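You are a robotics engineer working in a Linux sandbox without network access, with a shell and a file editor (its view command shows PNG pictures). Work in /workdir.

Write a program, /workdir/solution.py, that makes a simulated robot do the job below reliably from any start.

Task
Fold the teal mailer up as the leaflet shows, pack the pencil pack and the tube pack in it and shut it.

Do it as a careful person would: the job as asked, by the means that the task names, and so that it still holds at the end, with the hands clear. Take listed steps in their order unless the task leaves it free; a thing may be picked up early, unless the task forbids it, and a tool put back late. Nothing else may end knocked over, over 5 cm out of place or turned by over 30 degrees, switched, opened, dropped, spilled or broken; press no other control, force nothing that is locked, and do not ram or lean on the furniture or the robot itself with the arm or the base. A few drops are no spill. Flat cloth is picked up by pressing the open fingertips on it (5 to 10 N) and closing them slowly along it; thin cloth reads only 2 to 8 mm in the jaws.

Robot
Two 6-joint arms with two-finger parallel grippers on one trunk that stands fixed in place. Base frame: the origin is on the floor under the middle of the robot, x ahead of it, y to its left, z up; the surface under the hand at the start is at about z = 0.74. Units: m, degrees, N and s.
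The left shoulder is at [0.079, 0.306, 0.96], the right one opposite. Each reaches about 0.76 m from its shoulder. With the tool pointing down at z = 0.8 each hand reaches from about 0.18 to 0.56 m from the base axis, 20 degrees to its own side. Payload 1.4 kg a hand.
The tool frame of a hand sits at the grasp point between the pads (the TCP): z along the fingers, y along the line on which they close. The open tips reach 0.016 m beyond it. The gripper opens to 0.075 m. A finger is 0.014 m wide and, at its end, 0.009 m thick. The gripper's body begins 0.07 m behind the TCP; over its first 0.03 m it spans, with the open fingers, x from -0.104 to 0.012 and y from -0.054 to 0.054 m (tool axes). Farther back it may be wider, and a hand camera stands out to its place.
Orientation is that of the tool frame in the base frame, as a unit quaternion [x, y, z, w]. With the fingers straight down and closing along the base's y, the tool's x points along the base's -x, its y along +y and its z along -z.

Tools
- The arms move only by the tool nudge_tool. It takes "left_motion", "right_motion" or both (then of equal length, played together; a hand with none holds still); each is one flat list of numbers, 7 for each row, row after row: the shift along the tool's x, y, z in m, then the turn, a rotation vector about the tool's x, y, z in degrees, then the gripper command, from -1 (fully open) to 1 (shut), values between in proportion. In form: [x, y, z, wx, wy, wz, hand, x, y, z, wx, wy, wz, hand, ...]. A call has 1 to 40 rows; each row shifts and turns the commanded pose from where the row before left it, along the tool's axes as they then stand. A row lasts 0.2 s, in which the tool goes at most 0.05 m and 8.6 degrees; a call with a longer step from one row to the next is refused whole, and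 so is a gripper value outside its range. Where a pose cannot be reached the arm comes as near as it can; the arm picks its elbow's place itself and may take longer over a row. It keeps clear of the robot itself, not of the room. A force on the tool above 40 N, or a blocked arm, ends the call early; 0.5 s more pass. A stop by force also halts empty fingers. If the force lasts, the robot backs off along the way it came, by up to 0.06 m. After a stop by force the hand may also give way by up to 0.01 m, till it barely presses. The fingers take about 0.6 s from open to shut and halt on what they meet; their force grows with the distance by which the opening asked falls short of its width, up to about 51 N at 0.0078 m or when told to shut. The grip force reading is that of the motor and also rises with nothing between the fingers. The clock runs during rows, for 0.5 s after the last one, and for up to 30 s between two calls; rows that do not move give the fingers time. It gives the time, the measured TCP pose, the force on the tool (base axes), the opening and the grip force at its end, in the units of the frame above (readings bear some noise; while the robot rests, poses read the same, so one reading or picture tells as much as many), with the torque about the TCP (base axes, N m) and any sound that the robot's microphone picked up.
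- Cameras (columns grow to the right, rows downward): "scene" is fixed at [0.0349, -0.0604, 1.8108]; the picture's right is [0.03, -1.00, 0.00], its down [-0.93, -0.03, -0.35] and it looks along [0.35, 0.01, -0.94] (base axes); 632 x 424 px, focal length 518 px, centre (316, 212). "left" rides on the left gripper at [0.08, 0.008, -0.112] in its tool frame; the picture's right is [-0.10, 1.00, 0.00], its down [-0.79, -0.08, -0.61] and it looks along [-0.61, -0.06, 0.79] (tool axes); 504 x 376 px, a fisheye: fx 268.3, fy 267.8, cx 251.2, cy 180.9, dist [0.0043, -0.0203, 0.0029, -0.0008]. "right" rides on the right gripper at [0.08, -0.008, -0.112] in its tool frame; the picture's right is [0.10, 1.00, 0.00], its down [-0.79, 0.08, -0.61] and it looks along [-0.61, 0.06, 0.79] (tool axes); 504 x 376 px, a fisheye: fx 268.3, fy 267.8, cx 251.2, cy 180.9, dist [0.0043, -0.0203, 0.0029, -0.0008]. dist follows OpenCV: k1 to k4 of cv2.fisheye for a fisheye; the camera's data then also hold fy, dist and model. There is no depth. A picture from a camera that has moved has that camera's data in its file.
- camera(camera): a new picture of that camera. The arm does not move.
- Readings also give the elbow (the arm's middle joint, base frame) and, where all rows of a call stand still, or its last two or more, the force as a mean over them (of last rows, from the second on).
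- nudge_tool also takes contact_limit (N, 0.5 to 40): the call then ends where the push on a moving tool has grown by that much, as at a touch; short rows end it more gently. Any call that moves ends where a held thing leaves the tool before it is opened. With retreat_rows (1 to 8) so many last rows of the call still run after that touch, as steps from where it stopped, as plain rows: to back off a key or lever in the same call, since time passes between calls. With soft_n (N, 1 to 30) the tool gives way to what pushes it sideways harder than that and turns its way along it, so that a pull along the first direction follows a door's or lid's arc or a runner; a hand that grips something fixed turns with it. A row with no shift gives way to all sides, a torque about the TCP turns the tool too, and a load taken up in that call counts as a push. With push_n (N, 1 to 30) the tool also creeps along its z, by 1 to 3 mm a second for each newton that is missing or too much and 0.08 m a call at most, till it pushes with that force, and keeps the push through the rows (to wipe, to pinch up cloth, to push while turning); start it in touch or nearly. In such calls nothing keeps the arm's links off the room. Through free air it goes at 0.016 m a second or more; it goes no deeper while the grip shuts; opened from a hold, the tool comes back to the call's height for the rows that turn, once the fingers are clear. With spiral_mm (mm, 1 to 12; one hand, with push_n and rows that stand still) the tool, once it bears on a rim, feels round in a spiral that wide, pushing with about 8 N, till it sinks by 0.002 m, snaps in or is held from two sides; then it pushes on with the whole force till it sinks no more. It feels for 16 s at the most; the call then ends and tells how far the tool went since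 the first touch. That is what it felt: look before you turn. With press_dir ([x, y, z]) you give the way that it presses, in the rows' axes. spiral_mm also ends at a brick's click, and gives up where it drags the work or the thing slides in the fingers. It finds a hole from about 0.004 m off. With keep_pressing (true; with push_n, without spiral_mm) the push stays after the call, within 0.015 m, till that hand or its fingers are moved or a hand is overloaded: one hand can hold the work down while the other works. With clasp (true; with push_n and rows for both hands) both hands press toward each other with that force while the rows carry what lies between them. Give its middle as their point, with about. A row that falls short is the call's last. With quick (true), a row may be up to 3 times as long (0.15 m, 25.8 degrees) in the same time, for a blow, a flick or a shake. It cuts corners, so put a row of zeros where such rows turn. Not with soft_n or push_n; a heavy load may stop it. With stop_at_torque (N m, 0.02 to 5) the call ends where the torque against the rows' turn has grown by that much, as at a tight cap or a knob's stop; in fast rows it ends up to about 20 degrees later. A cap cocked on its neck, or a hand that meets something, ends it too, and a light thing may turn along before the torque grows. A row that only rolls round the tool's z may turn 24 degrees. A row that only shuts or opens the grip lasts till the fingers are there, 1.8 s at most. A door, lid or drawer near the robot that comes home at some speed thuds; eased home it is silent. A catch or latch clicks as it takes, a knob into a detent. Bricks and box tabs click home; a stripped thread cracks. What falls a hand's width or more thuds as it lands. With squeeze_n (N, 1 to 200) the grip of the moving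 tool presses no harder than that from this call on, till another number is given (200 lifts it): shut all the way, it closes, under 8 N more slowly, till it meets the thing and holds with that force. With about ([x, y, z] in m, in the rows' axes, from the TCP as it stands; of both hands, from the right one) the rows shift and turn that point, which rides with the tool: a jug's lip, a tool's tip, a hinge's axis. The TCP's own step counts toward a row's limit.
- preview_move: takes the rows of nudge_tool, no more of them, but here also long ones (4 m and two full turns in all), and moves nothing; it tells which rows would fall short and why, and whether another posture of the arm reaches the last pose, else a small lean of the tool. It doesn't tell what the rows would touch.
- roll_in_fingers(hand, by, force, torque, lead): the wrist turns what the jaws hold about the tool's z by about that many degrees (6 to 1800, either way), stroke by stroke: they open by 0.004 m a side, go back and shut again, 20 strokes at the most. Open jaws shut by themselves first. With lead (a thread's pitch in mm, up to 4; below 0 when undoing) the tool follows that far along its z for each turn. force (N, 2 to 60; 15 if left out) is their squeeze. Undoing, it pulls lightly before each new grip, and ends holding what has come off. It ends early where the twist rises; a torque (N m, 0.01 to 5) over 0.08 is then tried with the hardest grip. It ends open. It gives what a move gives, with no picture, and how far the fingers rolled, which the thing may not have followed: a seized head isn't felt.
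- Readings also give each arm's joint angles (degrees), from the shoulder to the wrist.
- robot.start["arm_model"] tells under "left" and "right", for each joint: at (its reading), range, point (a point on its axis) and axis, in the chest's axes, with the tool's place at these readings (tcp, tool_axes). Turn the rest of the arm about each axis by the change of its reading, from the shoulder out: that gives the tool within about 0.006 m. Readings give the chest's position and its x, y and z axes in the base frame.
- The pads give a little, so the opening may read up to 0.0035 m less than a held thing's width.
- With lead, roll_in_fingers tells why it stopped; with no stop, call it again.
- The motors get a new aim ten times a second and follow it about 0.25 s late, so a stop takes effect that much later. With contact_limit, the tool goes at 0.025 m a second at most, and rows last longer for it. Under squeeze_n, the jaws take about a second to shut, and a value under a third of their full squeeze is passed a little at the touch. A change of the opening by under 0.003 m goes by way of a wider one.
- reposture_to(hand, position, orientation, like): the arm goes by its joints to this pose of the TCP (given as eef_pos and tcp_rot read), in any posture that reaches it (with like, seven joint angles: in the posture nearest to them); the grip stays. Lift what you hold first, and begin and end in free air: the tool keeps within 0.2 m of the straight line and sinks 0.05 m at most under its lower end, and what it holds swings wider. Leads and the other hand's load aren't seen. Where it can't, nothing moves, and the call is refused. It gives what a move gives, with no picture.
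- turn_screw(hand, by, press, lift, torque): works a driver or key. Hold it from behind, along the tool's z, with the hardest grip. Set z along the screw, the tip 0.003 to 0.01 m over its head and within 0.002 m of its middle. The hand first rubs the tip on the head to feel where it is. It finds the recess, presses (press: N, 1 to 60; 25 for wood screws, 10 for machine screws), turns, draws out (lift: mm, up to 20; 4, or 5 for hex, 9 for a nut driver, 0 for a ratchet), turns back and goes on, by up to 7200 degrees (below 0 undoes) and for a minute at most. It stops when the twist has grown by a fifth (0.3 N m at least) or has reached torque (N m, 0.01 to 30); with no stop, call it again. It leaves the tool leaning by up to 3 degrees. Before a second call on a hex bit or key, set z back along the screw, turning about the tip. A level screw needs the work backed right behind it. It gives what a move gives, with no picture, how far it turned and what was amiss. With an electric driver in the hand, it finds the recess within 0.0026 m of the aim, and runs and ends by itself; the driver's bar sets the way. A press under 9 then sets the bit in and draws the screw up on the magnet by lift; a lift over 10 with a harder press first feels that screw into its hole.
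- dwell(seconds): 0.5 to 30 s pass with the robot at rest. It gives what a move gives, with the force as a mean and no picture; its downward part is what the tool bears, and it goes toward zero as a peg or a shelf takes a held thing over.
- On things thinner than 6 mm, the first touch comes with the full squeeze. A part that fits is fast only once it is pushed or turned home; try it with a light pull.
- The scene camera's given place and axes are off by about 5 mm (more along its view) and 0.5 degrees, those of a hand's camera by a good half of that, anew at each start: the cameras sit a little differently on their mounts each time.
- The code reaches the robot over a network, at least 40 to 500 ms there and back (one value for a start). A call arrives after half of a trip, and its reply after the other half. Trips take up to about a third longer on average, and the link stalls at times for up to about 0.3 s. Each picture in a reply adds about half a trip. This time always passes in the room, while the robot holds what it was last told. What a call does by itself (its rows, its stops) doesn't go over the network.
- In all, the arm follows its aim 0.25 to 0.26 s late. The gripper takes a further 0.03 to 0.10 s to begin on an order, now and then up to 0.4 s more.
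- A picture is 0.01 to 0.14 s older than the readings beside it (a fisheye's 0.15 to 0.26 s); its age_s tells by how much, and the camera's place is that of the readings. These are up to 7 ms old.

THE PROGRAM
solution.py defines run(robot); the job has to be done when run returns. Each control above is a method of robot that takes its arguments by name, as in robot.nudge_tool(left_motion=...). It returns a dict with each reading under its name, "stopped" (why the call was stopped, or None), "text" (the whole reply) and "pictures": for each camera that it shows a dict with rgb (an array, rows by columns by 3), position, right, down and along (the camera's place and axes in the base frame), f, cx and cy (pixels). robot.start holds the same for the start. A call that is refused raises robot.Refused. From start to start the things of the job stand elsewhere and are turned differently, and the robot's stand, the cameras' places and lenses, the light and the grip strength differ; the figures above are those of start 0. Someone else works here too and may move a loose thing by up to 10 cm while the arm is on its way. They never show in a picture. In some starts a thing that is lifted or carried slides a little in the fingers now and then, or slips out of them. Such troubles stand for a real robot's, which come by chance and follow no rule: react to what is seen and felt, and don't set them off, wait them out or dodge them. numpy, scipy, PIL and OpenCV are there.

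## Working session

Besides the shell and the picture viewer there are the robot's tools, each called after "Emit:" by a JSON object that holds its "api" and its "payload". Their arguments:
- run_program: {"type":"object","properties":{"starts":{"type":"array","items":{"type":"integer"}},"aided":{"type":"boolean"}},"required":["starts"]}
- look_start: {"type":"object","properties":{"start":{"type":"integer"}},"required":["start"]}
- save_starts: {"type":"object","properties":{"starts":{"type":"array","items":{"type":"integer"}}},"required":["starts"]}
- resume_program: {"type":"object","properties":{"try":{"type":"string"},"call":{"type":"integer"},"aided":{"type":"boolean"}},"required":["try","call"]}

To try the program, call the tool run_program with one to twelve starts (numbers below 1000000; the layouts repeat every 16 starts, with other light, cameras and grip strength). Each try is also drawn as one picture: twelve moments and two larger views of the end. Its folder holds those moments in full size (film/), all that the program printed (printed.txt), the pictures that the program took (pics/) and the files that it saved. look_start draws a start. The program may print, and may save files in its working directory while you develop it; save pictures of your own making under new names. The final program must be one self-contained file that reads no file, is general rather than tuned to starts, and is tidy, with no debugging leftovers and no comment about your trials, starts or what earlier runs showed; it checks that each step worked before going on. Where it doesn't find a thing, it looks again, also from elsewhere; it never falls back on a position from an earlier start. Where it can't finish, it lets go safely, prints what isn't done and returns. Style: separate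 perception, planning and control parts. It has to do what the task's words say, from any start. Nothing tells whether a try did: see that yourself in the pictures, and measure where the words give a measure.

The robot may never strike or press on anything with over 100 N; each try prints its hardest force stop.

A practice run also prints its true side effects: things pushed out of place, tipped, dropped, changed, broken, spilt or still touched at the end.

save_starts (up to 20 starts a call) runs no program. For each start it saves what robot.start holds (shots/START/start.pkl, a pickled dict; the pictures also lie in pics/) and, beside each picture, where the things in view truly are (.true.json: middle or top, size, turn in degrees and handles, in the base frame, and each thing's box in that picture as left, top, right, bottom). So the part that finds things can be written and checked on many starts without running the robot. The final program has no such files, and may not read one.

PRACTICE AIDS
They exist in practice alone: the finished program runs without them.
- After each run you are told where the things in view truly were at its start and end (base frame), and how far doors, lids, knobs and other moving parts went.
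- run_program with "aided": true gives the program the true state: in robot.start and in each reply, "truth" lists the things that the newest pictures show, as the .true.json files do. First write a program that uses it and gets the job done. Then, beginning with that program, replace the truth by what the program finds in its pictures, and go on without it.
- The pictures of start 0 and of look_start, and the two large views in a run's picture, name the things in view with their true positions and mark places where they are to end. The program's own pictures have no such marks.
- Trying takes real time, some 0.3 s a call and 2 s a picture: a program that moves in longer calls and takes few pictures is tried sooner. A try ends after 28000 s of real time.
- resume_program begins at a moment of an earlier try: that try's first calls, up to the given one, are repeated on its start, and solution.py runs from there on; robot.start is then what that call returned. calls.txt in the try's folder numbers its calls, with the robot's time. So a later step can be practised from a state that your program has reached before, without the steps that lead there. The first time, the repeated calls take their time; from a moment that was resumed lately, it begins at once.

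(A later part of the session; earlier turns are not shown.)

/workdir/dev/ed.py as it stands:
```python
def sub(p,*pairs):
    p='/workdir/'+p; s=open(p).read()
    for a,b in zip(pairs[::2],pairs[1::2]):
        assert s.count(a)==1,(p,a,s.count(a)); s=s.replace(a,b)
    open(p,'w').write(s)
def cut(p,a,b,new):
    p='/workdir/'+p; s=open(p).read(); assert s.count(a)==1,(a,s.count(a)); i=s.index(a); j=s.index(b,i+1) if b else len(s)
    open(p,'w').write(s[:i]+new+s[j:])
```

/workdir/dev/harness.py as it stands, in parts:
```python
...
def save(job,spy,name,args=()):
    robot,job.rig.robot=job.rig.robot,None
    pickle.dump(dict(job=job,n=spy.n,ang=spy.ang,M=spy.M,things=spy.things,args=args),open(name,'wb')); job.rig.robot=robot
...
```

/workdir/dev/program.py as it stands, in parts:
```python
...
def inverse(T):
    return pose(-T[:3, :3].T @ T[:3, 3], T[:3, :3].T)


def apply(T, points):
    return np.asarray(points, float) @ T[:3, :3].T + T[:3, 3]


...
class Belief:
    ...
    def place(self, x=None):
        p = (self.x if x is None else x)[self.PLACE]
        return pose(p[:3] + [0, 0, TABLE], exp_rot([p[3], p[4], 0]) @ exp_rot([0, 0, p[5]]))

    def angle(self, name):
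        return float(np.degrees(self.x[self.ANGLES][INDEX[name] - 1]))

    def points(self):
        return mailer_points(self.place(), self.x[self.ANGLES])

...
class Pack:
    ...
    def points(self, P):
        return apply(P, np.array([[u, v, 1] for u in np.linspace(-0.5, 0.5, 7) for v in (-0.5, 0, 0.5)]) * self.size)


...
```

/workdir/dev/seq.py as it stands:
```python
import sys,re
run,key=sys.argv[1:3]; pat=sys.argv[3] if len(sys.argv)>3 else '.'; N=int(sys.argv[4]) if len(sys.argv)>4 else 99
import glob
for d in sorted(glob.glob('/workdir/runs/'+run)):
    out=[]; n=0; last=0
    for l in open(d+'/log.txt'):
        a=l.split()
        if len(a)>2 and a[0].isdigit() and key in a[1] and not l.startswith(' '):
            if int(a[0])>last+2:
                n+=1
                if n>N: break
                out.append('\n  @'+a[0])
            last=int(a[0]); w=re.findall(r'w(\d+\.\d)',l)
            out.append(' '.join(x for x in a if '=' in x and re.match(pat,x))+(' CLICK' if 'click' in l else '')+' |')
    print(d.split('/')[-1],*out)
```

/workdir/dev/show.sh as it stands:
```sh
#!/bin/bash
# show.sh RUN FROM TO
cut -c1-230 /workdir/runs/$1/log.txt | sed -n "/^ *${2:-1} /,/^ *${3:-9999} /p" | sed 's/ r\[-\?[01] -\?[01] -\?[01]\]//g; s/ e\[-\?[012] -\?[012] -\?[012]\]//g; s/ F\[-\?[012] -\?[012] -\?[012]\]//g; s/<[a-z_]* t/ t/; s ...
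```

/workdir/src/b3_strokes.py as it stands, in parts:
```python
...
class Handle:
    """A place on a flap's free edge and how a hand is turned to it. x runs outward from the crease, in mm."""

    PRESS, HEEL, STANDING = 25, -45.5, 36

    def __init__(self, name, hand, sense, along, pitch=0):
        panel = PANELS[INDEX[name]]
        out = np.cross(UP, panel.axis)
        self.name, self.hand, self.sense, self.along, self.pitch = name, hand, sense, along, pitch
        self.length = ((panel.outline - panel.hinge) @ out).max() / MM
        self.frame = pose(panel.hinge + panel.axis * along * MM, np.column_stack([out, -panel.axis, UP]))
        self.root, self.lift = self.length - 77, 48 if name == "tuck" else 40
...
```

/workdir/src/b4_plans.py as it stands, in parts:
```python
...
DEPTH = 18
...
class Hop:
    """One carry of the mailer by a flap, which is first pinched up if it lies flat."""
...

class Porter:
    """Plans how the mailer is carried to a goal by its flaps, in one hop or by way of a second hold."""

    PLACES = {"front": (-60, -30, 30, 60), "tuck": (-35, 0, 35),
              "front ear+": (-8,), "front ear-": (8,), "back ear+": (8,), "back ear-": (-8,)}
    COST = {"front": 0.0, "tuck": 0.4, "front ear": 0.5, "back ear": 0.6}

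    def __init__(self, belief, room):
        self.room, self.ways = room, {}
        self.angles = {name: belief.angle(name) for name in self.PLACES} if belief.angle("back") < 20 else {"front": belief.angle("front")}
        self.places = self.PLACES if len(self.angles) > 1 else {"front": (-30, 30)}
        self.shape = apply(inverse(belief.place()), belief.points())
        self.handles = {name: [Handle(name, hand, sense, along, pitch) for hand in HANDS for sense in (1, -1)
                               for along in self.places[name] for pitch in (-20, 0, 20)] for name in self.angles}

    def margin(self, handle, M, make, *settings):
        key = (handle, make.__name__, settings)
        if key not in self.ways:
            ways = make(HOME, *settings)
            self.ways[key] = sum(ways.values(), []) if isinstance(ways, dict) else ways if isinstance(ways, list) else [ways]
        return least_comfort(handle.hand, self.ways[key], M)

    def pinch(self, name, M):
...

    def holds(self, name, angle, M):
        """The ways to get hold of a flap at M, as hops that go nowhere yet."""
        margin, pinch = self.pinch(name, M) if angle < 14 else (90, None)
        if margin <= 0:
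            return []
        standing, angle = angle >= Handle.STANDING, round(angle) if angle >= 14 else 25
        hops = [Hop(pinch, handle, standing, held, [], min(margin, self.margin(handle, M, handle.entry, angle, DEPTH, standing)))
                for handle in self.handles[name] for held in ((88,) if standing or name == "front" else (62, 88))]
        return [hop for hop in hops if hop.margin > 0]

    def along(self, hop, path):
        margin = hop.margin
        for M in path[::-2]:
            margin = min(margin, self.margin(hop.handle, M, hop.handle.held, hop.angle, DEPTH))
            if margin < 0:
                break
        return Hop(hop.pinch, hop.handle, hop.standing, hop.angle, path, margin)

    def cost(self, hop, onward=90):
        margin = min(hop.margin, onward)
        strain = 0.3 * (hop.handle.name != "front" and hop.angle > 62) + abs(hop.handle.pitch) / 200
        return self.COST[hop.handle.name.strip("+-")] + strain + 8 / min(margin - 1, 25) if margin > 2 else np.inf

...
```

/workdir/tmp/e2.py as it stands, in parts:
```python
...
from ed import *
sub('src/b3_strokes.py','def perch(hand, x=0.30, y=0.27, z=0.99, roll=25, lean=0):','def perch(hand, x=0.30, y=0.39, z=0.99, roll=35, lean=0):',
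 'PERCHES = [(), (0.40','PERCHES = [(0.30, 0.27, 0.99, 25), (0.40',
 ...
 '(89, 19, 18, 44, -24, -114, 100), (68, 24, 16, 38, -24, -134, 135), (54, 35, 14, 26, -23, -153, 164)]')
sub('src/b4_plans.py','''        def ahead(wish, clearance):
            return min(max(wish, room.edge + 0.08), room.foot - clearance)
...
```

```bash
cd /workdir; for s in 0 9 11 14 1; do echo "== $s"; grep -E "tip_up|HOP|clamp|SETBACK" runs/077_start$s/log.txt | head -22 | cut -c1-200 | sed 's/<[a-z_]* t[0-9]*\/[0-9]*//; s/ r\[-\?[01] -\?[01] -\?[01]\]//g'; done
```

```text
== 0
   HOP pinch ('back ear-', 'right', -1, -8, 0) hold ('back ear-', 'left', -1, -8, 0) False 62 to [390 0 -42] goal [360 100 -5] margin 24 11.6s
SETBACK check_grip:1<take the pencil pack is not in the jaws
   HOP pinch ('back ear-', 'right', -1, -8, 0) hold ('back ear-', 'left', -1, -8, 0) False 62 to [390 0 -42] goal [360 100 -5] margin 23 5.4s
40 tip_up:3 [343 -154 -101]  |R[-52 72 12] e[1 -1 2] F[1 -1 0] w75.3 
41 tip_up:5 [343 -154 -101]  |R[-57 75 5] e[-3 2 2] F[1 1 1] w75.3 
42 tip_up:7 [343 -154 -101]  |R[-58 74 -1] e[-1 1 -2] r[-1 2 0] F[6 -2 25] w74.3 
43 tip_up:16 [344 -151 -101]  |R[-60 74 -1] e[-4 1 -2] r[-0 2 -0] F[0 2 25] w65.3 
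44 tip_up:17 [344 -151 -101] be-=10 |R[-60 76 -1] e[1 3 -2] F[-1 1 23] w64.4 
45 tip_up:20 [342 -155 -101] be-=23 |R[-63 79 -2] e[-4 6 -3] r[2 0 0] F[-1 0 -1] w39.4 {'stopped': 'stopped in row 14 (right hand): the held thing left the tool; the commanded pose is n
46 tip_up:23 [341 -158 -101]  |R[-76 76 14] e[-5 3 6] F[-1 -2 2] w74.8 
47 tip_up:24 [340 -160 -101]  |R[-68 71 72] e[3 -2 -5] r[-0 -2 -0] F[2 -3 0] w74.9 
53 approach:5 [340 -160 -101]  |L[-150 74 55] e[4 1 -0] F[-2 -1 0] w35.8 
55 approach:7 [340 -160 -101]  |L[-151 71 16] e[2 -2 1] F[-1 -2 1] w35.8 
   56 LOOK left approach:8<clamp good n139 s0.94 a1.00 loc[-1 3 -1] dM[1 2 -1]   2.4s
57 clamp:10 [339 -162 -101]  |L[-124 74 5] e[-0 1 0] F[-2 -3 0] w35.8 
58 clamp:11 [343 -165 -101] be-=60 |L[-96 73 33] e[2 0 7] F[-1 -3 0] w2.3 
   HOP pinch ('front', 'left', 1, 30, 0) hold ('front', 'right', 1, -30, 0) False 88 to [360 100 -5] goal [360 100 -5] margin 24 0.4s
65 tip_up:3 [390 -2 -42]  |L[-30 -33 12] e[0 -1 2] F[-2 0 0] w74.8 
66 tip_up:5 [390 -2 -42]  |L[-30 -33 6] e[0 -1 3] F[2 -0 6] w74.7 
67 tip_up:7 [390 -2 -42]  |L[-32 -36 0] e[-2 -3 -1] r[-2 1 0] F[-1 3 29] w74.5 
68 tip_up:16 [390 -3 -42]  |L[-31 -37 0] e[-1 -4 -1] r[-2 1 0] F[0 2 26] w67.1 
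69 tip_up:17 [390 -3 -42] front=7 |L[-31 -36 -0] e[-1 0 -1] F[-0 -1 25] w66.9 
== 9
   HOP pinch ('front ear+', 'left', 1, -8, 0) hold ('front ear+', 'left', 1, -8, 0) False 62 to [470 0 -148] goal [384 -100 -175] margin 16 8.0s
27 tip_up:3 [497 101 -133]  |L[56 -72 11] e[3 1 1] F[-1 -1 0] w75.3 
28 tip_up:5 [497 101 -133]  |L[53 -71 5] e[2 2 2] F[1 0 5] w75.3 
29 tip_up:7 [497 101 -133]  |L[59 -74 -1] e[5 -1 -2] r[0 -3 0] F[-3 -0 29] w74.9 
30 tip_up:16 [495 99 -133]  |L[60 -74 -1] e[7 -1 -2] r[0 -3 0] F[-0 1 28] w66.2 
31 tip_up:17 [495 99 -133] fe+=9 |L[59 -73 -1] e[2 0 -2] F[1 -1 27] w65.5 
32 tip_up:20 [496 100 -133] fe+=25 |L[65 -76 -2] e[11 -3 -3] r[-1 -3 1] F[-0 1 -0] w40.1 {'stopped': 'stopped in row 14 (left hand): the held thing left the tool; the commanded pose is n
33 tip_up:23 [500 102 -133]  |L[73 -71 14] e[5 2 5] F[-0 2 3] w74.7 
34 tip_up:24 [501 103 -134]  |L[65 -72 70] e[-4 1 -8] r[1 2 -1] F[-0 0 -1] w75.2 
39 approach:7 [501 103 -134]  |L[154 -75 13] e[1 -2 -2] F[0 1 1] w36.2 
   40 LOOK left approach:8<clamp good n112 s0.80 a0.97 loc[-1 0 -0] dM[-0 4 0]   2.0s
41 clamp:10 [501 103 -134]  |L[124 -75 3] e[1 -2 -2] F[1 3 -2] w36.2 
42 clamp:11 [506 106 -135] fe+=59 |L[95 -72 35] e[-3 1 9] r[-0 2 -1] F[-0 1 2] w2.0 
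   HOP pinch ('front', 'right', -1, -60, 0) hold ('front', 'left', -1, -60, 0) False 88 to [384 -100 -175] goal [384 -100 -175] margin 16 0.6s
52 tip_up:3 [476 12 -149]  |R[61 -32 12] e[1 0 2] F[3 -0 0] w74.5 
53 tip_up:5 [476 12 -149]  |R[60 -33 5] e[0 -1 2] F[0 1 4] w74.4 
54 tip_up:7 [476 12 -149]  |R[61 -35 -2] e[1 -2 -3] r[-2 -1 -0] F[1 4 26] w74.0 
55 tip_up:16 [475 13 -149]  |R[62 -37 -2] e[2 -4 -3] r[-2 -0 -0] F[-1 2 26] w68.8 
56 tip_up:17 [475 13 -149] front=8 |R[60 -34 -1] e[0 2 -2] F[-2 -1 22] w68.6 
57 tip_up:20 [476 11 -149] front=20 |R[59 -34 -7] e[-1 -2 -8] F[-0 -3 13] w53.3 
58 tip_up:23 [476 11 -149]  |R[58 -49 9] e[-2 -11 9] r[-3 0 -0] F[-1 -1 4] w74.7 
59 tip_up:24 [476 9 -149]  |R[61 -39 69] e[1 -1 -0] F[-2 -1 -0] w75.1 
== 11
   HOP pinch ('front', 'right', -1, 60, -20) hold ('front', 'right', -1, 30, 0) False 88 to [376 -100 -175] goal [376 -100 -175] margin 10 0.7s
8 tip_up:3 [420 -96 -115]  |R[-62 -34 11] e[-2 -1 1] F[4 -2 1] w74.9 
9 tip_up:5 [420 -96 -115]  |R[-62 -33 7] e[-2 -1 4] F[-1 0 5] w74.8 
10 tip_up:7 [420 -96 -115]  |R[-59 -38 -1] e[1 -5 -2] r[-2 0 -0] F[-0 3 26] w74.9 
11 tip_up:16 [419 -95 -115]  |R[-61 -38 -0] e[-1 -5 -1] r[-2 0 -0] F[1 1 27] w67.0 
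12 tip_up:17 [419 -95 -115] front=7 |R[-60 -36 -1] e[0 -2 -2] F[1 -3 24] w66.1 
13 tip_up:20 [419 -95 -115] front=3 |R[-59 -29 -5] e[1 2 -7] F[-1 0 15] w52.2 
14 tip_up:23 [419 -95 -115]  |R[-60 -41 13] e[-0 -12 11] r[-3 -0 -1] F[1 -2 3] w74.5 
15 tip_up:24 [421 -97 -115]  |R[-60 -30 69] e[0 -0 -2] F[2 -0 -0] w74.7 
18 tip_up:3 [421 -97 -115]  |R[-61 -35 10] e[-1 -2 -0] F[0 1 1] w74.7 
19 tip_up:5 [421 -97 -115]  |R[-59 -33 7] e[1 -2 4] F[2 -0 5] w74.7 
20 tip_up:7 [421 -97 -115]  |R[-58 -39 -1] e[2 -6 -2] r[-2 0 -0] F[-0 2 28] w74.6 
21 tip_up:16 [420 -97 -115]  |R[-56 -36 7] e[4 -3 6] F[-1 1 1] w71.9 {'stopped': 'stopped in row 2 (right hand): the force on the tool passed its limit at 40 N (the readings 
SETBACK tip_up:16<pinch stopped in row 2 (right hand): the force on the tool passed its limit at 40 N (the readings are from after the stop); the commanded pose is now the measured one
   HOP pinch ('front', 'right', -1, 60, -20) hold ('front', 'right', -1, 30, 0) False 88 to [376 -100 -175] goal [376 -100 -175] margin 10 0.5s
32 tip_up:3 [423 -99 -115]  |R[-60 -32 10] e[-0 1 -0] F[2 -0 -0] w75.2 
33 tip_up:5 [423 -99 -115]  |R[-62 -34 6] e[-2 -1 3] F[-3 1 7] w74.9 
34 tip_up:7 [423 -99 -115]  |R[-59 -37 -1] e[1 -4 -2] r[-2 0 -0] F[-1 3 27] w74.5 
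35 tip_up:16 [422 -98 -115]  |R[-59 -39 -1] e[1 -5 -2] r[-2 -0 0] F[-0 2 27] w67.9 
36 tip_up:17 [422 -98 -115] front=10 |R[-60 -35 -1] e[0 1 -2] F[-0 -2 26] w67.3 
37 tip_up:20 [422 -98 -115] front=52 |R[-59 -36 -4] e[1 -4 -6] F[-0 -3 18] w55.0 
38 tip_up:23 [422 -98 -115] front=22 |R[-59 -49 7] e[1 -12 5] r[-3 -1 -0] F[-1 -0 13] w74.1 
== 14
   HOP pinch ('back ear+', 'right', -1, 8, 0) hold ('back ear+', 'left', -1, 8, 0) False 62 to [430 0 140] goal [360 -100 -175] margin 19 16.2s
21 tip_up:3 [467 -59 139]  |R[54 74 9] e[1 1 -1] F[0 0 1] w74.9 
22 tip_up:5 [467 -59 139]  |R[53 74 7] e[1 1 4] F[-0 1 5] w74.8 
23 tip_up:7 [467 -59 139]  |R[58 75 -0] e[5 2 -1] r[-0 -3 -0] F[-3 1 28] w74.4 
24 tip_up:16 [465 -58 139]  |R[60 75 0] e[7 2 -1] r[0 -3 -0] F[-1 0 28] w69.8 
25 tip_up:17 [465 -58 139] be+=10 |R[57 75 -0] e[2 2 -2] F[0 -0 25] w68.0 
26 tip_up:20 [468 -60 140] be+=56 |R[56 76 -6] e[3 3 -7] F[4 -0 11] w48.0 
27 tip_up:23 [468 -60 140] be+=27 |R[73 76 9] e[14 3 7] r[1 -3 -1] F[3 1 11] w74.4 
28 tip_up:24 [469 -61 140]  |R[60 74 70] e[1 1 -1] F[-0 -4 -0] w75.0 
30 approach:7 [469 -61 140]  |L[157 74 13] e[3 1 -2] F[-0 0 1] w35.5 
   31 LOOK left approach:8<clamp good n107 s0.79 a0.97 loc[-2 1 1] dM[4 4 -1]   2.9s
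32 clamp:10 [469 -61 140]  |L[149 74 3] e[27 1 -2] r[1 -5 -1] F[18 -5 23] w35.6 
33 clamp:11 [468 -61 140] be+=20 |L[120 74 17] e[22 1 -9] r[1 6 -1] F[-0 -1 -1] w26.9 {'stopped': 'stopped in row 2 (left hand): the force on the tool passed its limit at 40 N (the readin
SETBACK clamp:11<hop stopped in row 2 (left hand): the force on the tool passed its limit at 40 N (the readings are from after the stop); the commanded pose is now the measured one
   HOP pinch None hold ('back ear+', 'left', 1, 8, -20) False 62 to [430 -150 169] goal [360 -100 -175] margin 26 6.1s
53 approach:7 [473 -68 140]  |L[153 74 14] e[1 1 -1] F[-0 0 2] w35.9 
   54 LOOK left approach:8<clamp good n122 s0.82 a0.99 loc[-1 -0 0] dM[2 8 -1]   2.6s
55 clamp:10 [473 -68 140]  |L[151 74 4] e[29 1 -1] r[0 -6 -0] F[21 -2 26] w35.9 
56 clamp:11 [472 -67 140] be+=20 |L[122 74 18] e[25 1 -8] r[0 5 -0] F[-0 0 -1] w27.1 {'stopped': 'stopped in row 2 (left hand): the force on the tool passed its limit at 40 N (the reading
SETBACK clamp:11<hop stopped in row 2 (left hand): the force on the tool passed its limit at 40 N (the readings are from after the stop); the commanded pose is now the measured one
   HOP pinch None hold ('back ear+', 'right', -1, 8, 0) False 62 to [430 -150 156] goal [360 -100 -175] margin 25 4.1s
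65 approach:7 [480 -73 141]  |R[155 73 13] e[2 -0 -2] F[0 0 1] w35.8 
== 1
   HOP pinch ('front ear+', 'left', 1, -8, 0) hold ('front ear+', 'right', 1, -8, 0) False 62 to [470 -75 -151] goal [380 -100 -175] margin 24 11.0s
17 tip_up:3 [432 87 -90]  |L[53 -74 9] e[0 -1 -1] F[-1 -1 0] w74.9 
18 tip_up:5 [432 87 -90]  |L[55 -71 5] e[3 2 2] F[-2 -1 3] w74.8 
19 tip_up:7 [432 87 -90]  |L[57 -72 -0] e[1 1 -1] r[-1 -2 0] F[-7 -2 26] w74.3 
20 tip_up:16 [432 84 -89]  |L[59 -71 -0] e[4 2 -1] r[-1 -2 0] F[-1 0 27] w67.1 
21 tip_up:17 [432 84 -89] fe+=10 |L[59 -70 -0] e[-1 3 -1] F[1 1 22] w66.8 
22 tip_up:20 [433 88 -90] fe+=24 |L[62 -68 -3] e[4 5 -4] r[2 -0 0] F[-1 -0 1] w40.8 {'stopped': 'stopped in row 14 (left hand): the held thing left the tool; the commanded pose is now th
23 tip_up:23 [433 89 -91]  |L[76 -68 14] e[6 5 6] r[1 -2 -0] F[1 -1 3] w74.8 
24 tip_up:24 [432 90 -91]  |L[65 -75 72] e[-5 -2 -4] F[-2 -3 -0] w74.9 
30 approach:5 [432 90 -91]  |R[158 -77 53] e[5 -4 -2] F[-0 -1 1] w35.6 
32 approach:7 [432 90 -91]  |R[152 -74 13] e[-1 -1 -2] F[1 -1 2] w35.6 
   33 LOOK right approach:8<clamp good n119 s0.83 a0.96 loc[1 -2 1] dM[4 -0 -1]  ['back ear+'] 4.9s
34 clamp:10 [433 93 -92]  |R[124 -76 5] e[0 -3 -0] F[1 -1 0] w35.6 
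35 clamp:11 [433 104 -91] fe+=58 |R[93 -73 36] e[-5 0 11] r[-1 2 0] F[2 -3 3] w1.7 
   HOP pinch ('front', 'right', -1, -60, 0) hold ('front', 'left', -1, -60, 0) False 88 to [380 -100 -175] goal [380 -100 -175] margin 29 0.4s
44 tip_up:3 [488 -49 -148]  |R[59 -35 12] e[-1 -3 2] F[-1 -1 1] w74.8 
45 tip_up:5 [488 -49 -148]  |R[60 -32 4] e[0 -2 1] F[-1 0 4] w74.8 
46 tip_up:7 [488 -49 -148]  |R[62 -37 -2] e[2 -5 -3] r[-2 -1 0] F[-2 2 26] w74.7 
47 tip_up:16 [487 -48 -148]  |R[62 -36 -2] e[2 -4 -3] r[-2 -1 0] F[1 1 25] w65.3 
48 tip_up:17 [487 -48 -148] front=9 |R[62 -36 -2] e[2 -4 -3] F[-1 -2 23] w65.0 
49 tip_up:20 [488 -49 -148] front=20 |R[63 -35 -7] e[3 -4 -8] F[1 -1 17] w52.0 
50 tip_up:23 [489 -49 -148]  |R[61 -48 10] e[1 -13 10] r[-4 -1 -0] F[2 -2 3] w74.5 
```

```bash
cd /workdir; sed -n '9,13p;19,22p' runs/077_start11/calls.txt | cut -c1-420; grep -h "40 N" runs/077_*/log.txt runs/076_*/log.txt | grep -v ^SETBACK | cut -c1-150; grep -B2 "tip_up:16.*40 N" runs/077_*/log.txt | cut -c1-170
```

```text
9 33.0 s nudge_tool
10 34.7 s nudge_tool
11 36.4 s nudge_tool
12 39.1 s nudge_tool
13 43.2 s nudge_tool
19 55.5 s nudge_tool
20 57.2 s nudge_tool
21 58.1 s nudge_tool
22 60.9 s nudge_tool
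78 tip_up:16<pinch t221/329 [391 0 -42]  |L[-36 -33 6] e[-6 -1 5] r[-1 2 0] F[1 -0 0] w71.4 {'stopped': 'stopped in row 1 (left hand): the force on th
92 tip_up:16<pinch t252/370 [395 3 -42]  |L[-34 -33 5] e[-4 -1 4] r[-1 1 0] F[0 1 0] w71.3 {'stopped': 'stopped in row 2 (left hand): the force on the
21 tip_up:16<pinch t58/129 [420 -97 -115]  |R[-56 -36 7] e[4 -3 6] r[-1 -1 -0] F[-1 1 1] w71.9 {'stopped': 'stopped in row 2 (right hand): the force o
33 clamp:11<hop t111/229 [468 -61 140] be+=20 |L[120 74 17] e[22 1 -9] r[1 6 -1] F[-0 -1 -1] w26.9 {'stopped': 'stopped in row 2 (left hand): the forc
56 clamp:11<hop t169/296 [472 -67 140] be+=20 |L[122 74 18] e[25 1 -8] r[0 5 -0] F[-0 0 -1] w27.1 {'stopped': 'stopped in row 2 (left hand): the force
146 crease_back:24<back_wall t360/569 [361 -23 180] back=85 lid=-5 |L[21 -32 3] e[1 -11 0] r[-1 -1 0] F[0 -1 2] w0.0 |R[2 64 136] e[2 43 41] r[7 0 -0]
208 _call:2<let_go t471/1118 [402 8 -91] in-=38 top-=93 |R[80 -18 7] e[0 9 -97] r[-2 -0 -0] F[-1 0 1] w51.1 {'stopped': 'stopped in row 2 (right hand)
runs/077_start0/log.txt-76 tip_up:5<pinch t218/326 [392 0 -42]  |L[-30 -33 6] e[-0 -1 3] r[-0 -0 -0] F[-2 0 4] w74.9 
runs/077_start0/log.txt-77 tip_up:7<pinch t220/328 [392 0 -42]  |L[-32 -37 0] e[-2 -4 -1] r[-2 1 0] F[-2 2 27] w74.4 
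runs/077_start0/log.txt:78 tip_up:16<pinch t221/329 [391 0 -42]  |L[-36 -33 6] e[-6 -1 5] r[-1 2 0] F[1 -0 0] w71.4 {'stopped': 'stopped in row 1 (left hand): the force o
runs/077_start0/log.txt:SETBACK tip_up:16<pinch stopped in row 1 (left hand): the force on the tool passed its limit at 40 N (the readings are from after the stop); the c
--
runs/077_start0/log.txt-90 tip_up:5<pinch t249/365 [395 3 -43]  |L[-29 -33 5] e[1 -0 2] r[-0 -0 -0] F[-1 -1 4] w74.6 
runs/077_start0/log.txt-91 tip_up:7<pinch t251/369 [395 3 -43]  |L[-31 -37 -0] e[-1 -4 -1] r[-2 0 0] F[-1 1 28] w74.6 
runs/077_start0/log.txt:92 tip_up:16<pinch t252/370 [395 3 -42]  |L[-34 -33 5] e[-4 -1 4] r[-1 1 0] F[0 1 0] w71.3 {'stopped': 'stopped in row 2 (left hand): the force on
runs/077_start0/log.txt:SETBACK tip_up:16<pinch stopped in row 2 (left hand): the force on the tool passed its limit at 40 N (the readings are from after the stop); the c
--
runs/077_start11/log.txt-19 tip_up:5<pinch t56/126 [421 -97 -115]  |R[-59 -33 7] e[1 -2 4] r[-0 0 -0] F[2 -0 5] w74.7 
runs/077_start11/log.txt-20 tip_up:7<pinch t57/128 [421 -97 -115]  |R[-58 -39 -1] e[2 -6 -2] r[-2 0 -0] F[-0 2 28] w74.6 
runs/077_start11/log.txt:21 tip_up:16<pinch t58/129 [420 -97 -115]  |R[-56 -36 7] e[4 -3 6] r[-1 -1 -0] F[-1 1 1] w71.9 {'stopped': 'stopped in row 2 (right hand): the fo
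runs/077_start11/log.txt:SETBACK tip_up:16<pinch stopped in row 2 (right hand): the force on the tool passed its limit at 40 N (the readings are from after the stop); the
```

```bash
cd /workdir; grep -H CHOOSE runs/077_*/log.txt | cut -c6-150; grep -H -E "BAD" runs/077_*/log.txt | cut -c6-190; dev/show.sh 077_start1 228 246
```

```text
077_start1/log.txt:   200 CHOOSE left stands:5<side_wall [58, -142] n81 s0.57 a0.99 dM[12 3 -0]
077_start1/log.txt:   207 CHOOSE left stands:5<side_wall [60, -145] n96 s0.71 a0.99 dM[11 2 -0]
077_start11/log.txt:   163 CHOOSE left stands:5<side_wall [60, 26] n107 s0.88 a0.99 dM[-1 -6 1]
077_start11/log.txt:   170 CHOOSE left stands:5<side_wall [59, 58] n103 s0.87 a0.99 dM[-2 -6 1]
077_start11/log.txt:   211 CHOOSE right stands:5<side_wall [53, 56] n99 s0.61 a0.99 dM[-3 -5 -0]
077_start12/log.txt:   174 CHOOSE right stands:5<side_wall [62, 59] n113 s0.86 a0.99 dM[4 1 -1]
077_start12/log.txt:   181 CHOOSE right stands:5<side_wall [63, 28] n118 s0.89 a0.99 dM[4 1 -0]
077_start12/log.txt:   222 CHOOSE left stands:5<side_wall [39, 50] n119 s0.75 a0.98 dM[8 -2 -1]
077_start12/log.txt:   229 CHOOSE left stands:5<side_wall [45, -156] n120 s0.68 a0.97 dM[7 -6 -1]
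077_start12/log.txt:   236 CHOOSE left stands:5<side_wall [40, -180] n119 s0.71 a0.97 dM[7 -6 -1]
077_start12/log.txt:   273 LOOK left approach:8<turn_wing BAD n33 s0.49 a0.83 loc[-0 1 3] dM[9 -1 -1] in+ 103/88 out- 85/90 top+ 75/91 top- 24/83  5.4s
077_start12/log.txt:   280 LOOK right survey:4 BAD n14 s0.55 a0.84 loc[-0 0 0] dM[8 1 -3] in+ 103/88 in- 61/96 out- 85/90 top+ 74/91 top- 24/83 tuck 6/11  5.0s
077_start12/log.txt:   311 LOOK right approach:8<lower BAD n13 s0.29 a0.80 loc[-1 1 2] dM[13 -1 -1] in- 59/96 top+ 74/91 top- 26/83 tuck 2/10 ['tuck'] 7.5s
228 turn_ear:9 t596/919 [379 14 -86] be+=88 fe+=68 |L[-80 -9 9] e[-1 -0 -3] F[-1 1 9] w9.2 |R[124 10 76] w0.0 
229 approach:7 t600/924 [379 14 -87]  |L[-80 -9 9] e[-1 -0 -3] F[1 1 7] w9.2 |R[160 103 61] w0.0 
   230 LOOK right approach:8<turn_ear good n105 s0.88 a0.95 dM[6 -4 -1] in- 103/85 top- 76/96  2.3s
231 approach:7 t605/932 [379 13 -87]  |L[-79 -8 9] e[-1 -0 -3] F[-0 1 9] w9.2 |R[238 -10 60] w0.0 
   232 LOOK right approach:8<roll_wall good n137 s0.85 a0.97 dM[5 -4 -1] in- 103/85 top- 76/96  2.5s
233 roll_wall:6 t609/939 [378 13 -87]  |L[-79 -8 9] e[-1 -0 -3] F[1 1 8] w9.2 |R[228 -13 14] e[-0 -3 -0] w0.0 
234 roll_wall:7 t611/941 [372 14 -89]tilt9  |L[-81 -10 11] e[-1 -3 -3] F[0 3 -1] w9.2 
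235 roll_wall:8 t612/943 [371 14 -89]tilt9 in+=2 out+=5 |R[191 -14 22] e[1 -4 0] w0.0 
236 roll_wall:9 t614/945 [373 8 -89]tilt2 front=87 in+=8 out+=16 top+=10 |L[-75 -10 9] e[2 -2 -3] F[-0 -1 8] w9.2 
237 roll_wall:12 t617/949 [374 10 -89] front=84 fe+=74 in-=86 out+=23 top+=114 |L[-77 -9 9] e[1 -2 -4] F[1 -1 10] w9.2 |R[98 -12 61] e[4 -2 -3] F[3 -1 1] w36.1 
238 roll_wall:13 t619/951 [374 10 -89] be+=94 fe+=94 out+=9 top+=145 |L[-77 -9 9] e[0 -2 -4] F[0 0 11] w9.2 |R[90 -12 38] e[15 -2 -10] r[-0 -4 -1] w46.5 
239 let_go:6 t622/954 [375 14 -90] be+=89 fe+=89 in+=7 out+=5 top+=142 top-=93 |L[-73 -25 88] e[4 2 1] w29.9 
240 retire:5 t625/957 [375 15 -90]  |L[-381 -63 235] e[4 0 1] w74.5 
241 roll_wall:17 t628/960 [377 23 -92] fe+=80 in+=5 out+=2 top+=134 |R[96 -16 23] e[15 -6 -2] r[-1 -3 0] w33.3 
242 roll_wall:18 t630/961 [378 25 -92]tilt1 be+=81 fe+=71 in+=-1 out+=-6 top+=140 |R[97 -14 26] e[10 -4 6] r[-0 -2 1] F[1 -2 6] w24.5 
243 roll_wall:19 t632/963 [378 25 -92] be+=77 fe+=73 out+=-4 |R[97 -14 27] e[12 -4 9] r[-0 -3 -0] F[-0 0 6] w25.0 
SETBACK roll_wall:20 the side wall is not doubled up in the jaws
END [378 25 -92] back=85 be+=77 be-=89* front=85 fe+=73 fe-=89 in-=86 lid=-45 out+=-4 out-=90* top+=140 top-=93 tuck=10* pen[622 324 748 5 0] tub[423 -452 748 -178 0]
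wall {'nudge_tool': 635, 'camera': 74, 'reposture_to': 2} cpu 155 rss 141
```

```bash
cd /workdir; python - <<'E'
from PIL import Image
import glob
fs=['runs/077_start11/views/211.jpg','runs/077_start12/views/273.jpg','runs/077_start12/views/311.jpg']
import os
fs=[f for f in fs if os.path.exists(f)]; print(fs, sorted(os.listdir('runs/077_start12/views'))[-30:])
ims=[Image.open(f) for f in fs]
S=Image.new('RGB',(630*len(ims),470))
for i,m in enumerate(ims): S.paste(m,(630*i,0))
S.save('tmp/a.png')
E
```

```text
['runs/077_start11/views/211.jpg', 'runs/077_start12/views/273.jpg', 'runs/077_start12/views/311.jpg'] ['236.jpg', '236.pkl', '239.pkl', '244.jpg', '244.pkl', '247.pkl', '250.pkl', '255.jpg', '255.pkl', '258.pkl', '261.jpg', '261.pkl', '266.jpg', '266.pkl', '273.jpg', '273.pkl', '279.jpg', '279.pkl', '280.jpg', '280.pkl', '283.jpg', '283.pkl', '288.jpg', '288.pkl', '295.jpg', '295.pkl', '303.jpg', '303.pkl', '311.jpg', '311.pkl']
```

View /workdir/tmp/a.png

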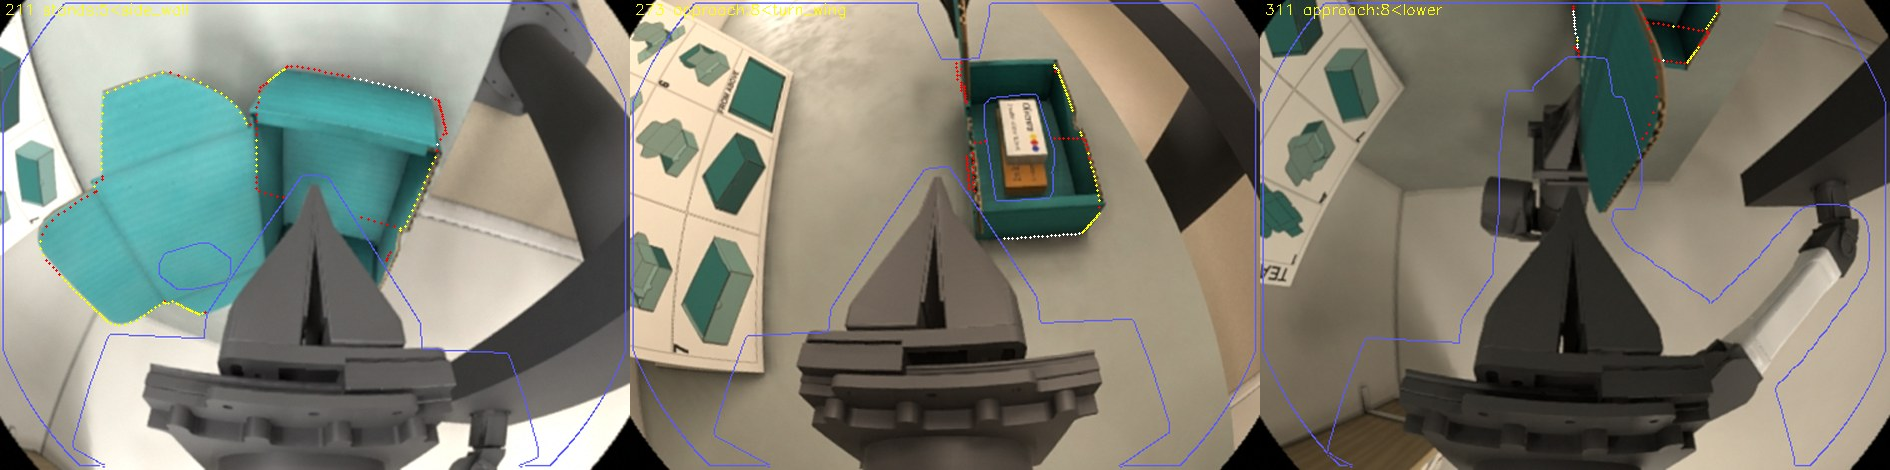

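```bash
cd /workdir; dev/show.sh 077_start1 208 229; python dev/seq.py '077_*' turn_ear 'fe|be' 8 | cut -c1-200; cat dev/keys.py | head -50; cat dev/t_plan.py
```

```text
208 let_go:6 t538/840 [385 3 -89]  |R[86 -63 82] w29.6 
STEP 4 fold the second side wall call 208 t538 wall 840 [385 3 -89] back=86* be+=-40* be-=89 front=90 fe-=89 in-=84 lid=-47 out-=90 top-=95 tuck=10* pen[622 324 748 5 0] tub[423 -452 748 -178 0]
209 retire:5 t541/842 [385 3 -89]  |R[379 -95 232] w75.0 
210 approach:7 t545/845 [385 3 -89]  |L[-83 -12 83] w29.9 
   211 LOOK left approach:8<hold_wall good n129 s0.76 a0.95 loc[1 -3 2] dM[8 1 -1] in- 103/84 lid -40/-47 top- 76/95 ['wing+'] 5.9s
212 hold_wall:3 t553/855 [385 3 -89]  |L[-86 -12 11] w29.9 
213 hold_wall:4 t554/857 [384 6 -90]tilt1  |L[-86 -12 10] w9.2 
214 pin:4 t556/859 [377 12 -89]tilt1  |L[-90 -21 10] e[-0 1 -3] F[-1 3 8] w9.2 
215 approach:7 t561/864 [377 12 -89]tilt1  |L[-85 -9 10] e[-0 1 -3] F[-0 2 7] w9.2 |R[127 -87 70] w0.0 
   216 LOOK right approach:8<turn_ear good n118 s0.74 a0.96 dM[7 -3 -2] in- 103/85 top- 76/96 ['back ear+'] 5.2s
217 turn_ear:9 t568/878 [377 11 -89]tilt1  |L[-80 -10 10] e[-0 1 -3] F[0 2 6] w9.2 |R[116 -79 20] w0.0 
218 turn_ear:9 t569/879 [377 12 -89]tilt1 fe+=25 |L[-80 -10 10] e[-0 1 -3] F[-0 2 8] w9.2 |R[119 -49 20] w0.0 
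219 turn_ear:9 t572/883 [378 13 -88] fe+=171 |L[-81 -10 10] e[-1 0 -3] F[-0 3 7] w9.2 |R[58 -39 20] e[-0 -7 1] w0.0 
220 turn_ear:9 t574/886 [378 13 -88] fe+=88 |L[-81 -10 10] e[-1 0 -3] F[-0 3 8] w9.2 |R[126 -8 76] w0.0 
221 approach:7 t576/888 [377 13 -88]  |L[-81 -10 10] e[-1 0 -3] F[1 2 9] w9.2 |R[126 -86 72] w0.0 
   222 LOOK right approach:8<turn_ear good n138 s0.82 a0.97 dM[8 -5 -2] in- 103/85 top- 76/96  2.4s
223 approach:7 t584/900 [377 13 -88]  |L[-81 -7 10] e[-1 -0 -3] F[-1 2 7] w9.2 |R[161 105 59] w0.0 
   224 LOOK right approach:8<turn_ear good n112 s0.92 a0.97 dM[7 -3 -2] in- 103/85 top- 76/96  2.6s
225 turn_ear:9 t588/909 [377 13 -88]  |L[-80 -9 10] e[-1 -0 -3] F[1 2 7] w9.2 |R[102 101 21] e[-1 -1 -3] F[0 4 -2] w0.0 
226 turn_ear:9 t590/911 [375 12 -89] be+=20 |L[-79 -9 10] e[-1 -1 -3] F[1 3 7] w9.2 |R[115 48 23] F[-0 3 -2] w0.0 
227 turn_ear:9 t593/915 [381 14 -85] be+=170 |L[-80 -9 9] e[-1 -0 -3] r[1 1 2] F[0 2 10] w9.3 |R[55 44 22] e[1 9 8] r[2 1 -1] F[3 -3 -1] w0.0 
228 turn_ear:9 t596/919 [379 14 -86] be+=88 fe+=68 |L[-80 -9 9] e[-1 -0 -3] F[-1 1 9] w9.2 |R[124 10 76] w0.0 
229 approach:7 t600/924 [379 14 -87]  |L[-80 -9 9] e[-1 -0 -3] F[1 1 7] w9.2 |R[160 103 61] w0.0 
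077_start0
077_start1 
  @155  | fe-=1 | fe-=22 | fe-=170 | fe-=87 |  |  |  | be-=21 | be-=96 fe+=5 | be-=51 |  |  | fe+=3 |  | be-=167 | be-=86 fe-=77 |  | 
  @215  |  | fe+=25 | fe+=171 | fe+=88 |  |  |  | be+=20 | be+=170 | be+=88 fe+=68 |  |
077_start11 
  @126 fe+=-2 | fe-=-2 | fe-=21 | fe-=171 | fe-=88 |  |  |  | be-=20 | be-=171 | be-=88 |  | 
  @178  |  | fe+=15 | fe+=171 | fe+=88 |  |  |  | be+=19 | be+=168 | be+=87 fe+=68 |  |
077_start12 
  @137  |  | fe+=26 | fe+=170 | fe+=88 |  |  |  | be+=20 | be+=172 | be+=89 |  | 
  @189  |  | fe-=16 | fe-=170 | fe-=88 |  |  |  | be-=22 | be-=168 | be-=87 fe-=70 |  |
077_start14
077_start2
077_start7
077_start9
import sys; sys.path.insert(0,'/workdir/src')
from b4_plans import *
import a_geometry as ag
DENSE=[]
for p in PANELS:
    low,high=p.outline.min(0),p.outline.max(0)
    g=np.array([[u,v,0] for u in np.arange(low[0],high[0],.004) for v in np.arange(low[1],high[1],.004)])
    b=[np.linspace(a,c,int(np.linalg.norm(c-a)/.002)+1) for a,c in zip(p.outline,np.roll(p.outline,-1,0))]
    DENSE.append(np.vstack([g[p.contains(g)]]+b))
def clouds(ang):
    a=np.radians([ang.get(p.name,0) for p in PANELS[1:]])
    return {p.name:apply(T,S) for p,T,S in zip(PANELS,panel_poses(np.eye(4),a),DENSE)}
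def gaps(way,C,names=None):
    return {n:thing_gap(way.T,way.opening or 0,P)*1e3-1.5 for n,P in C.items() if names is None or n in names}
def table_gap(way):
    f=np.vstack(FINGER_SOLIDS)+[0,(way.opening or 0)/2,0]
    return apply(way.T,np.vstack(HAND_SOLIDS+[f,f*[1,-1,1]]))[:,2].min()*1e3
def stations(x,dx=.015,dy=.015,dyaw=4,y=0,yaw=-90):
    return [table_pose(x+a,y+b,yaw+c) for a in (-dx,dx) for b in (-dy,dy) for c in (-dyaw,dyaw)]
import sys,time; sys.path.insert(0,'/workdir/src')
from b4_plans import *
LAY={0:(.343,-.154,-101,.24,.67),1:(.432,.087,-90,.30,.72),2:(.414,0,67,.20,.60),3:(.352,0,-92,.25,.66),4:(.532,-.037,60,.25,.70),5:(.521,-.236,157,.31,.71),6:(.419,-.023,-88,.24,.66),7:(.317,.066,-131,.16,.59),8:(.302,-.113,-81,.20,.64),9:(.497,.101,-133,.30,.73),10:(.434,.147,-73,.25,.66),11:(.42,-.096,-115,.29,.70),12:(.364,-.069,-70,.24,.65),13:(.47,-.169,135,.30,.72),14:(.467,-.059,139,.26,.67),15:(.437,-.029,108,.18,.61)}
PK={0:((.491,.234,89),(.56,-.453,-72)),1:((.622,.324,5),(.609,-.161,160)),2:((.414,.299,69),(.459,-.219,69)),3:((.392,.351,69),(.495,-.21,126)),4:((.551,.3,153),(.566,-.289,9)),5:((.375,.171,87),(.605,-.475,69)),6:((.596,.212,-102),(.58,-.294,-120)),7:((.396,.304,31),(.466,-.244,23)),8:((.283,.226,-61),(.562,-.282,-2)),9:((.546,.373,124),(.508,-.16,-11)),10:((.55,.419,118),(.585,-.052,-85)),11:((.562,.269,-137),(.618,-.369,166)),12:((.457,.299,68),(.619,-.341,-15)),13:((.485,.175,-83),(.61,-.422,-37)),14:((.339,.201,-173),(.526,-.356,163)),15:((.243,.261,123),(.362,-.258,140))}
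fm=lambda M:'(%.2f %.2f %.0f)'%(M[0,3],M[1,3],yaw_of(M))
fh=lambda h:'-' if h is None else '%s %s s%d a%d p%d'%(h.name,h.hand[0],h.sense,h.along,h.pitch)
def setup(k):
    x,y,yaw,edge,foot=LAY[k]; room=Room(); room.edge,room.foot=edge,foot; room.leaflet=np.array([[a,b] for a in (foot,foot+.2) for b in (y+.3,y-.3)])
    room.packs={p:table_pose(*P) for p,P in zip(PACKS,PK[k])}; b=Belief(); b.expect_place(table_pose(x,y,yaw),.001,1); return room,b
if __name__=='__main__':
  for k in map(int,sys.argv[1:]):
    room,b=setup(k); S=[Stations(room,s) for s in (1,-1)]; t=time.time(); print(k,fm(b.place()))
    try:
      for n in range(4):
        M=b.place(); hop,goal=Porter(b,room).plan(M,[s.front for s in S]); S=[s for s in S if s.front is goal]
        print('   pinch',fh(hop.pinch),'| hold',fh(hop.handle),hop.angle,'->',fm(hop.path[-1]),'m%.0f'%hop.margin,'t%.0f'%(time.time()-t))
        area=working_area(M,hop.path,S[0],room)
        for p,P in list(room.packs.items()):
            if distance_to(area,p,P)<.025:
                pl=parking_places(p,P,area,room); pts=np.vstack([b.points(),room.points(p)]); tr=plan_transfer(p,P,pl,pts,.07) or plan_transfer(p,P,pl,pts,.07,True)
                print('      park',p.name,'%.0f'%(distance_to(area,p,P)*1e3),tr and (tr.hand,fm(tr.place),round(tr.margin)))
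                if tr: room.packs[p]=table_pose(*tr.place[:2,3],yaw_of(tr.place))
        b.expect_place(hop.path[-1],.001,1); b.expect_angle(hop.handle.name,rest_angle(hop.angle),1)
        if hop.handle.name=='front' and apart(hop.path[-1],goal)[0]<.015 and apart(hop.path[-1],goal)[1]<3: break
    except Setback as e: print('   FAIL',e)
```

```bash
cd /workdir; cat dev/ed.py; cp -r src old/src_077; python - <<'E'
import sys; sys.path.insert(0,'dev')
from ed import *
cut('src/b4_plans.py','class Porter:','    def margin(self, handle, M, make','''class Porter:
    """Plans how the mailer is carried to a goal by its flaps, in one hop or by way of a second hold."""

    PLACES = {"front": (-60, -30, 30, 60), "tuck": (-35, 0, 35), "front ear+": (-8,), "front ear-": (8,)}
    COST = {"front": 0.0, "tuck": 0.4, "front ear": 0.6, "wing": 1.5}

    def __init__(self, belief, room):
        self.room, self.ways = room, {}
        self.places = self.PLACES if belief.angle("back") < 20 else {"front": (-30, 30)}
        self.angles = {name: belief.angle(name) for name in self.places}
        self.shape = apply(inverse(belief.place()), belief.points())
        self.handles = {name: [Handle(name, hand, sense, along, pitch) for hand in HANDS for sense in (1, -1)
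                               for along in self.places[name] for pitch in (-20, 0, 20)] for name in self.angles}

''')
cut('src/b4_plans.py','    def holds(self, name','    def along(self','''    def holds(self, name, angle, M):
        """The ways to get hold of a flap at M, as hops that go nowhere yet."""
        margin, pinch = self.pinch(name, M) if angle < Handle.STANDING else (90, None)
        hops = []
        for standing in (True, False)[:1 + (name != "front" and angle < Handle.STANDING)]:
            lifted = angle >= (Handle.STANDING if standing else Handle.LOW)
            if lifted or margin > 0:
                entry = round(angle) if lifted else 42 if standing else 25
                hops += [Hop(None if lifted else pinch, handle, standing, held, [],
                             min(90 if lifted else margin, self.margin(handle, M, handle.entry, entry, DEPTH, standing)))
                         for handle in self.handles[name] if standing or not handle.pitch for held in (62, 88)[standing:]]
        return [hop for hop in hops if hop.margin > 0]

''')
sub('src/b4_plans.py','strain = 0.3 * (hop.handle.name != "front" and hop.angle > 62) + abs','strain = 0.3 * (hop.handle.name != "front" and hop.angle > 62) + abs')
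sub('src/b3_strokes.py','PRESS, HEEL, STANDING = 25, -45.5, 36','PRESS, HEEL, LOW, STANDING = 24, -45.5, 21, 36')
E
sed -i "s/hop.angle,'->'/hop.standing,hop.angle,'->'/" dev/t_plan.py
(python dev/t_plan.py 0 1 2 3 4 5 6 7 > tmp/p1.txt 2>&1 &  python dev/t_plan.py 8 9 10 11 12 13 14 15 > tmp/p2.txt 2>&1; wait); cat tmp/p1.txt tmp/p2.txt
```

```text
def sub(p,*pairs):
    p='/workdir/'+p; s=open(p).read()
    for a,b in zip(pairs[::2],pairs[1::2]):
        assert s.count(a)==1,(p,a,s.count(a)); s=s.replace(a,b)
    open(p,'w').write(s)
def cut(p,a,b,new):
    p='/workdir/'+p; s=open(p).read(); assert s.count(a)==1,(a,s.count(a)); i=s.index(a); j=s.index(b,i+1) if b else len(s)
    open(p,'w').write(s[:i]+new+s[j:])
0 (0.34 -0.15 -101)
   pinch tuck r s-1 a35 p0 | hold tuck r s1 a35 p-20 True 88 -> (0.35 -0.15 -116) m13 t29
      park pencil pack 3 ('left', '(0.42 0.36 180)', 25)
   pinch front r s-1 a60 p0 | hold front r s-1 a-60 p0 True 88 -> (0.36 -0.10 -175) m14 t30
1 (0.43 0.09 -90)
   pinch front l s-1 a60 p20 | hold front r s-1 a-60 p0 True 88 -> (0.38 -0.10 -175) m7 t28
      park tube pack 2 ('right', '(0.41 -0.46 180)', 17)
2 (0.41 0.00 67)
   pinch front r s1 a60 p0 | hold front r s1 a-30 p-20 True 88 -> (0.36 0.10 -5) m18 t0
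      park pencil pack 1 ('left', '(0.42 0.46 180)', 25)
      park tube pack 1 ('right', '(0.42 -0.36 180)', 25)
3 (0.35 0.00 -92)
   pinch front ear- r s-1 a8 p20 | hold front ear- l s-1 a8 p0 False 62 -> (0.39 0.00 -92) m10 t26
      park tube pack 2 ('right', '(0.42 -0.46 180)', 25)
   pinch front r s-1 a-30 p-20 | hold front r s-1 a-60 p0 True 88 -> (0.36 -0.10 -175) m10 t28
4 (0.53 -0.04 60)
   pinch tuck r s-1 a-35 p-20 | hold tuck l s-1 a0 p0 False 62 -> (0.47 -0.07 60) m10 t19
   pinch front r s1 a60 p0 | hold front r s1 a-30 p-20 True 88 -> (0.36 0.10 -5) m14 t20
5 (0.52 -0.24 157)
   pinch front r s-1 a-60 p0 | hold front r s-1 a-60 p-20 True 88 -> (0.39 -0.10 -175) m15 t1
      park pencil pack 3 ('left', '(0.43 0.36 180)', 25)
6 (0.42 -0.02 -88)
   pinch front l s1 a60 p-20 | hold front r s-1 a-60 p0 True 88 -> (0.36 -0.10 -175) m6 t30
      park pencil pack 15 ('left', '(0.39 0.36 180)', 25)
      park tube pack 12 ('right', '(0.41 -0.46 180)', 25)
7 (0.32 0.07 -131)
   pinch tuck r s1 a35 p0 | hold tuck r s1 a35 p0 True 88 -> (0.35 0.00 -131) m17 t19
      park pencil pack 17 ('left', '(0.42 0.36 180)', 22)
      park tube pack 1 ('right', '(0.50 -0.41 -135)', 25)
   pinch front r s-1 a30 p0 | hold front l s-1 a-30 p0 True 88 -> (0.36 -0.10 -175) m21 t20
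8 (0.30 -0.11 -81)
   pinch tuck r s-1 a35 p-20 | hold tuck r s-1 a-35 p20 True 88 -> (0.35 -0.15 -96) m10 t12
      park pencil pack 7 ('left', '(0.42 0.36 180)', 25)
      park tube pack 2 ('right', '(0.42 -0.46 180)', 24)
   pinch front r s-1 a30 p0 | hold front r s-1 a-60 p0 True 88 -> (0.36 -0.10 -175) m11 t13
9 (0.50 0.10 -133)
   pinch front ear+ l s1 a-8 p0 | hold front ear+ l s1 a-8 p0 False 62 -> (0.47 -0.07 -148) m17 t16
      park tube pack 0 ('right', '(0.42 -0.46 180)', 25)
   pinch front r s-1 a-60 p0 | hold front l s-1 a-60 p0 True 88 -> (0.38 -0.10 -175) m27 t17
10 (0.43 0.15 -73)
   pinch front l s1 a60 p-20 | hold front r s-1 a-60 p0 True 88 -> (0.36 -0.10 -175) m10 t1
      park tube pack 1 ('right', '(0.48 -0.43 -135)', 11)
11 (0.42 -0.10 -115)
   pinch front r s-1 a30 p-20 | hold front r s-1 a-60 p0 True 88 -> (0.37 -0.10 -175) m10 t1
12 (0.36 -0.07 -70)
   pinch front r s1 a-30 p20 | hold front r s-1 a-60 p0 True 88 -> (0.36 -0.10 -175) m7 t40
      park pencil pack 15 ('left', '(0.42 0.36 180)', 25)
13 (0.47 -0.17 135)
   pinch front r s1 a-60 p0 | hold front r s-1 a-30 p-20 True 88 -> (0.38 -0.10 -175) m15 t1
      park pencil pack 1 ('left', '(0.42 0.36 180)', 25)
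14 (0.47 -0.06 139)
   pinch tuck r s1 a-35 p-20 | hold tuck r s1 a-35 p0 False 62 -> (0.43 -0.07 139) m7 t16
      park pencil pack 0 ('left', '(0.42 0.36 180)', 25)
   pinch front r s1 a-60 p0 | hold front l s-1 a-30 p-20 True 88 -> (0.36 -0.10 -175) m14 t18
15 (0.44 -0.03 108)
   FAIL no hand can carry the mailer from where it lies
```

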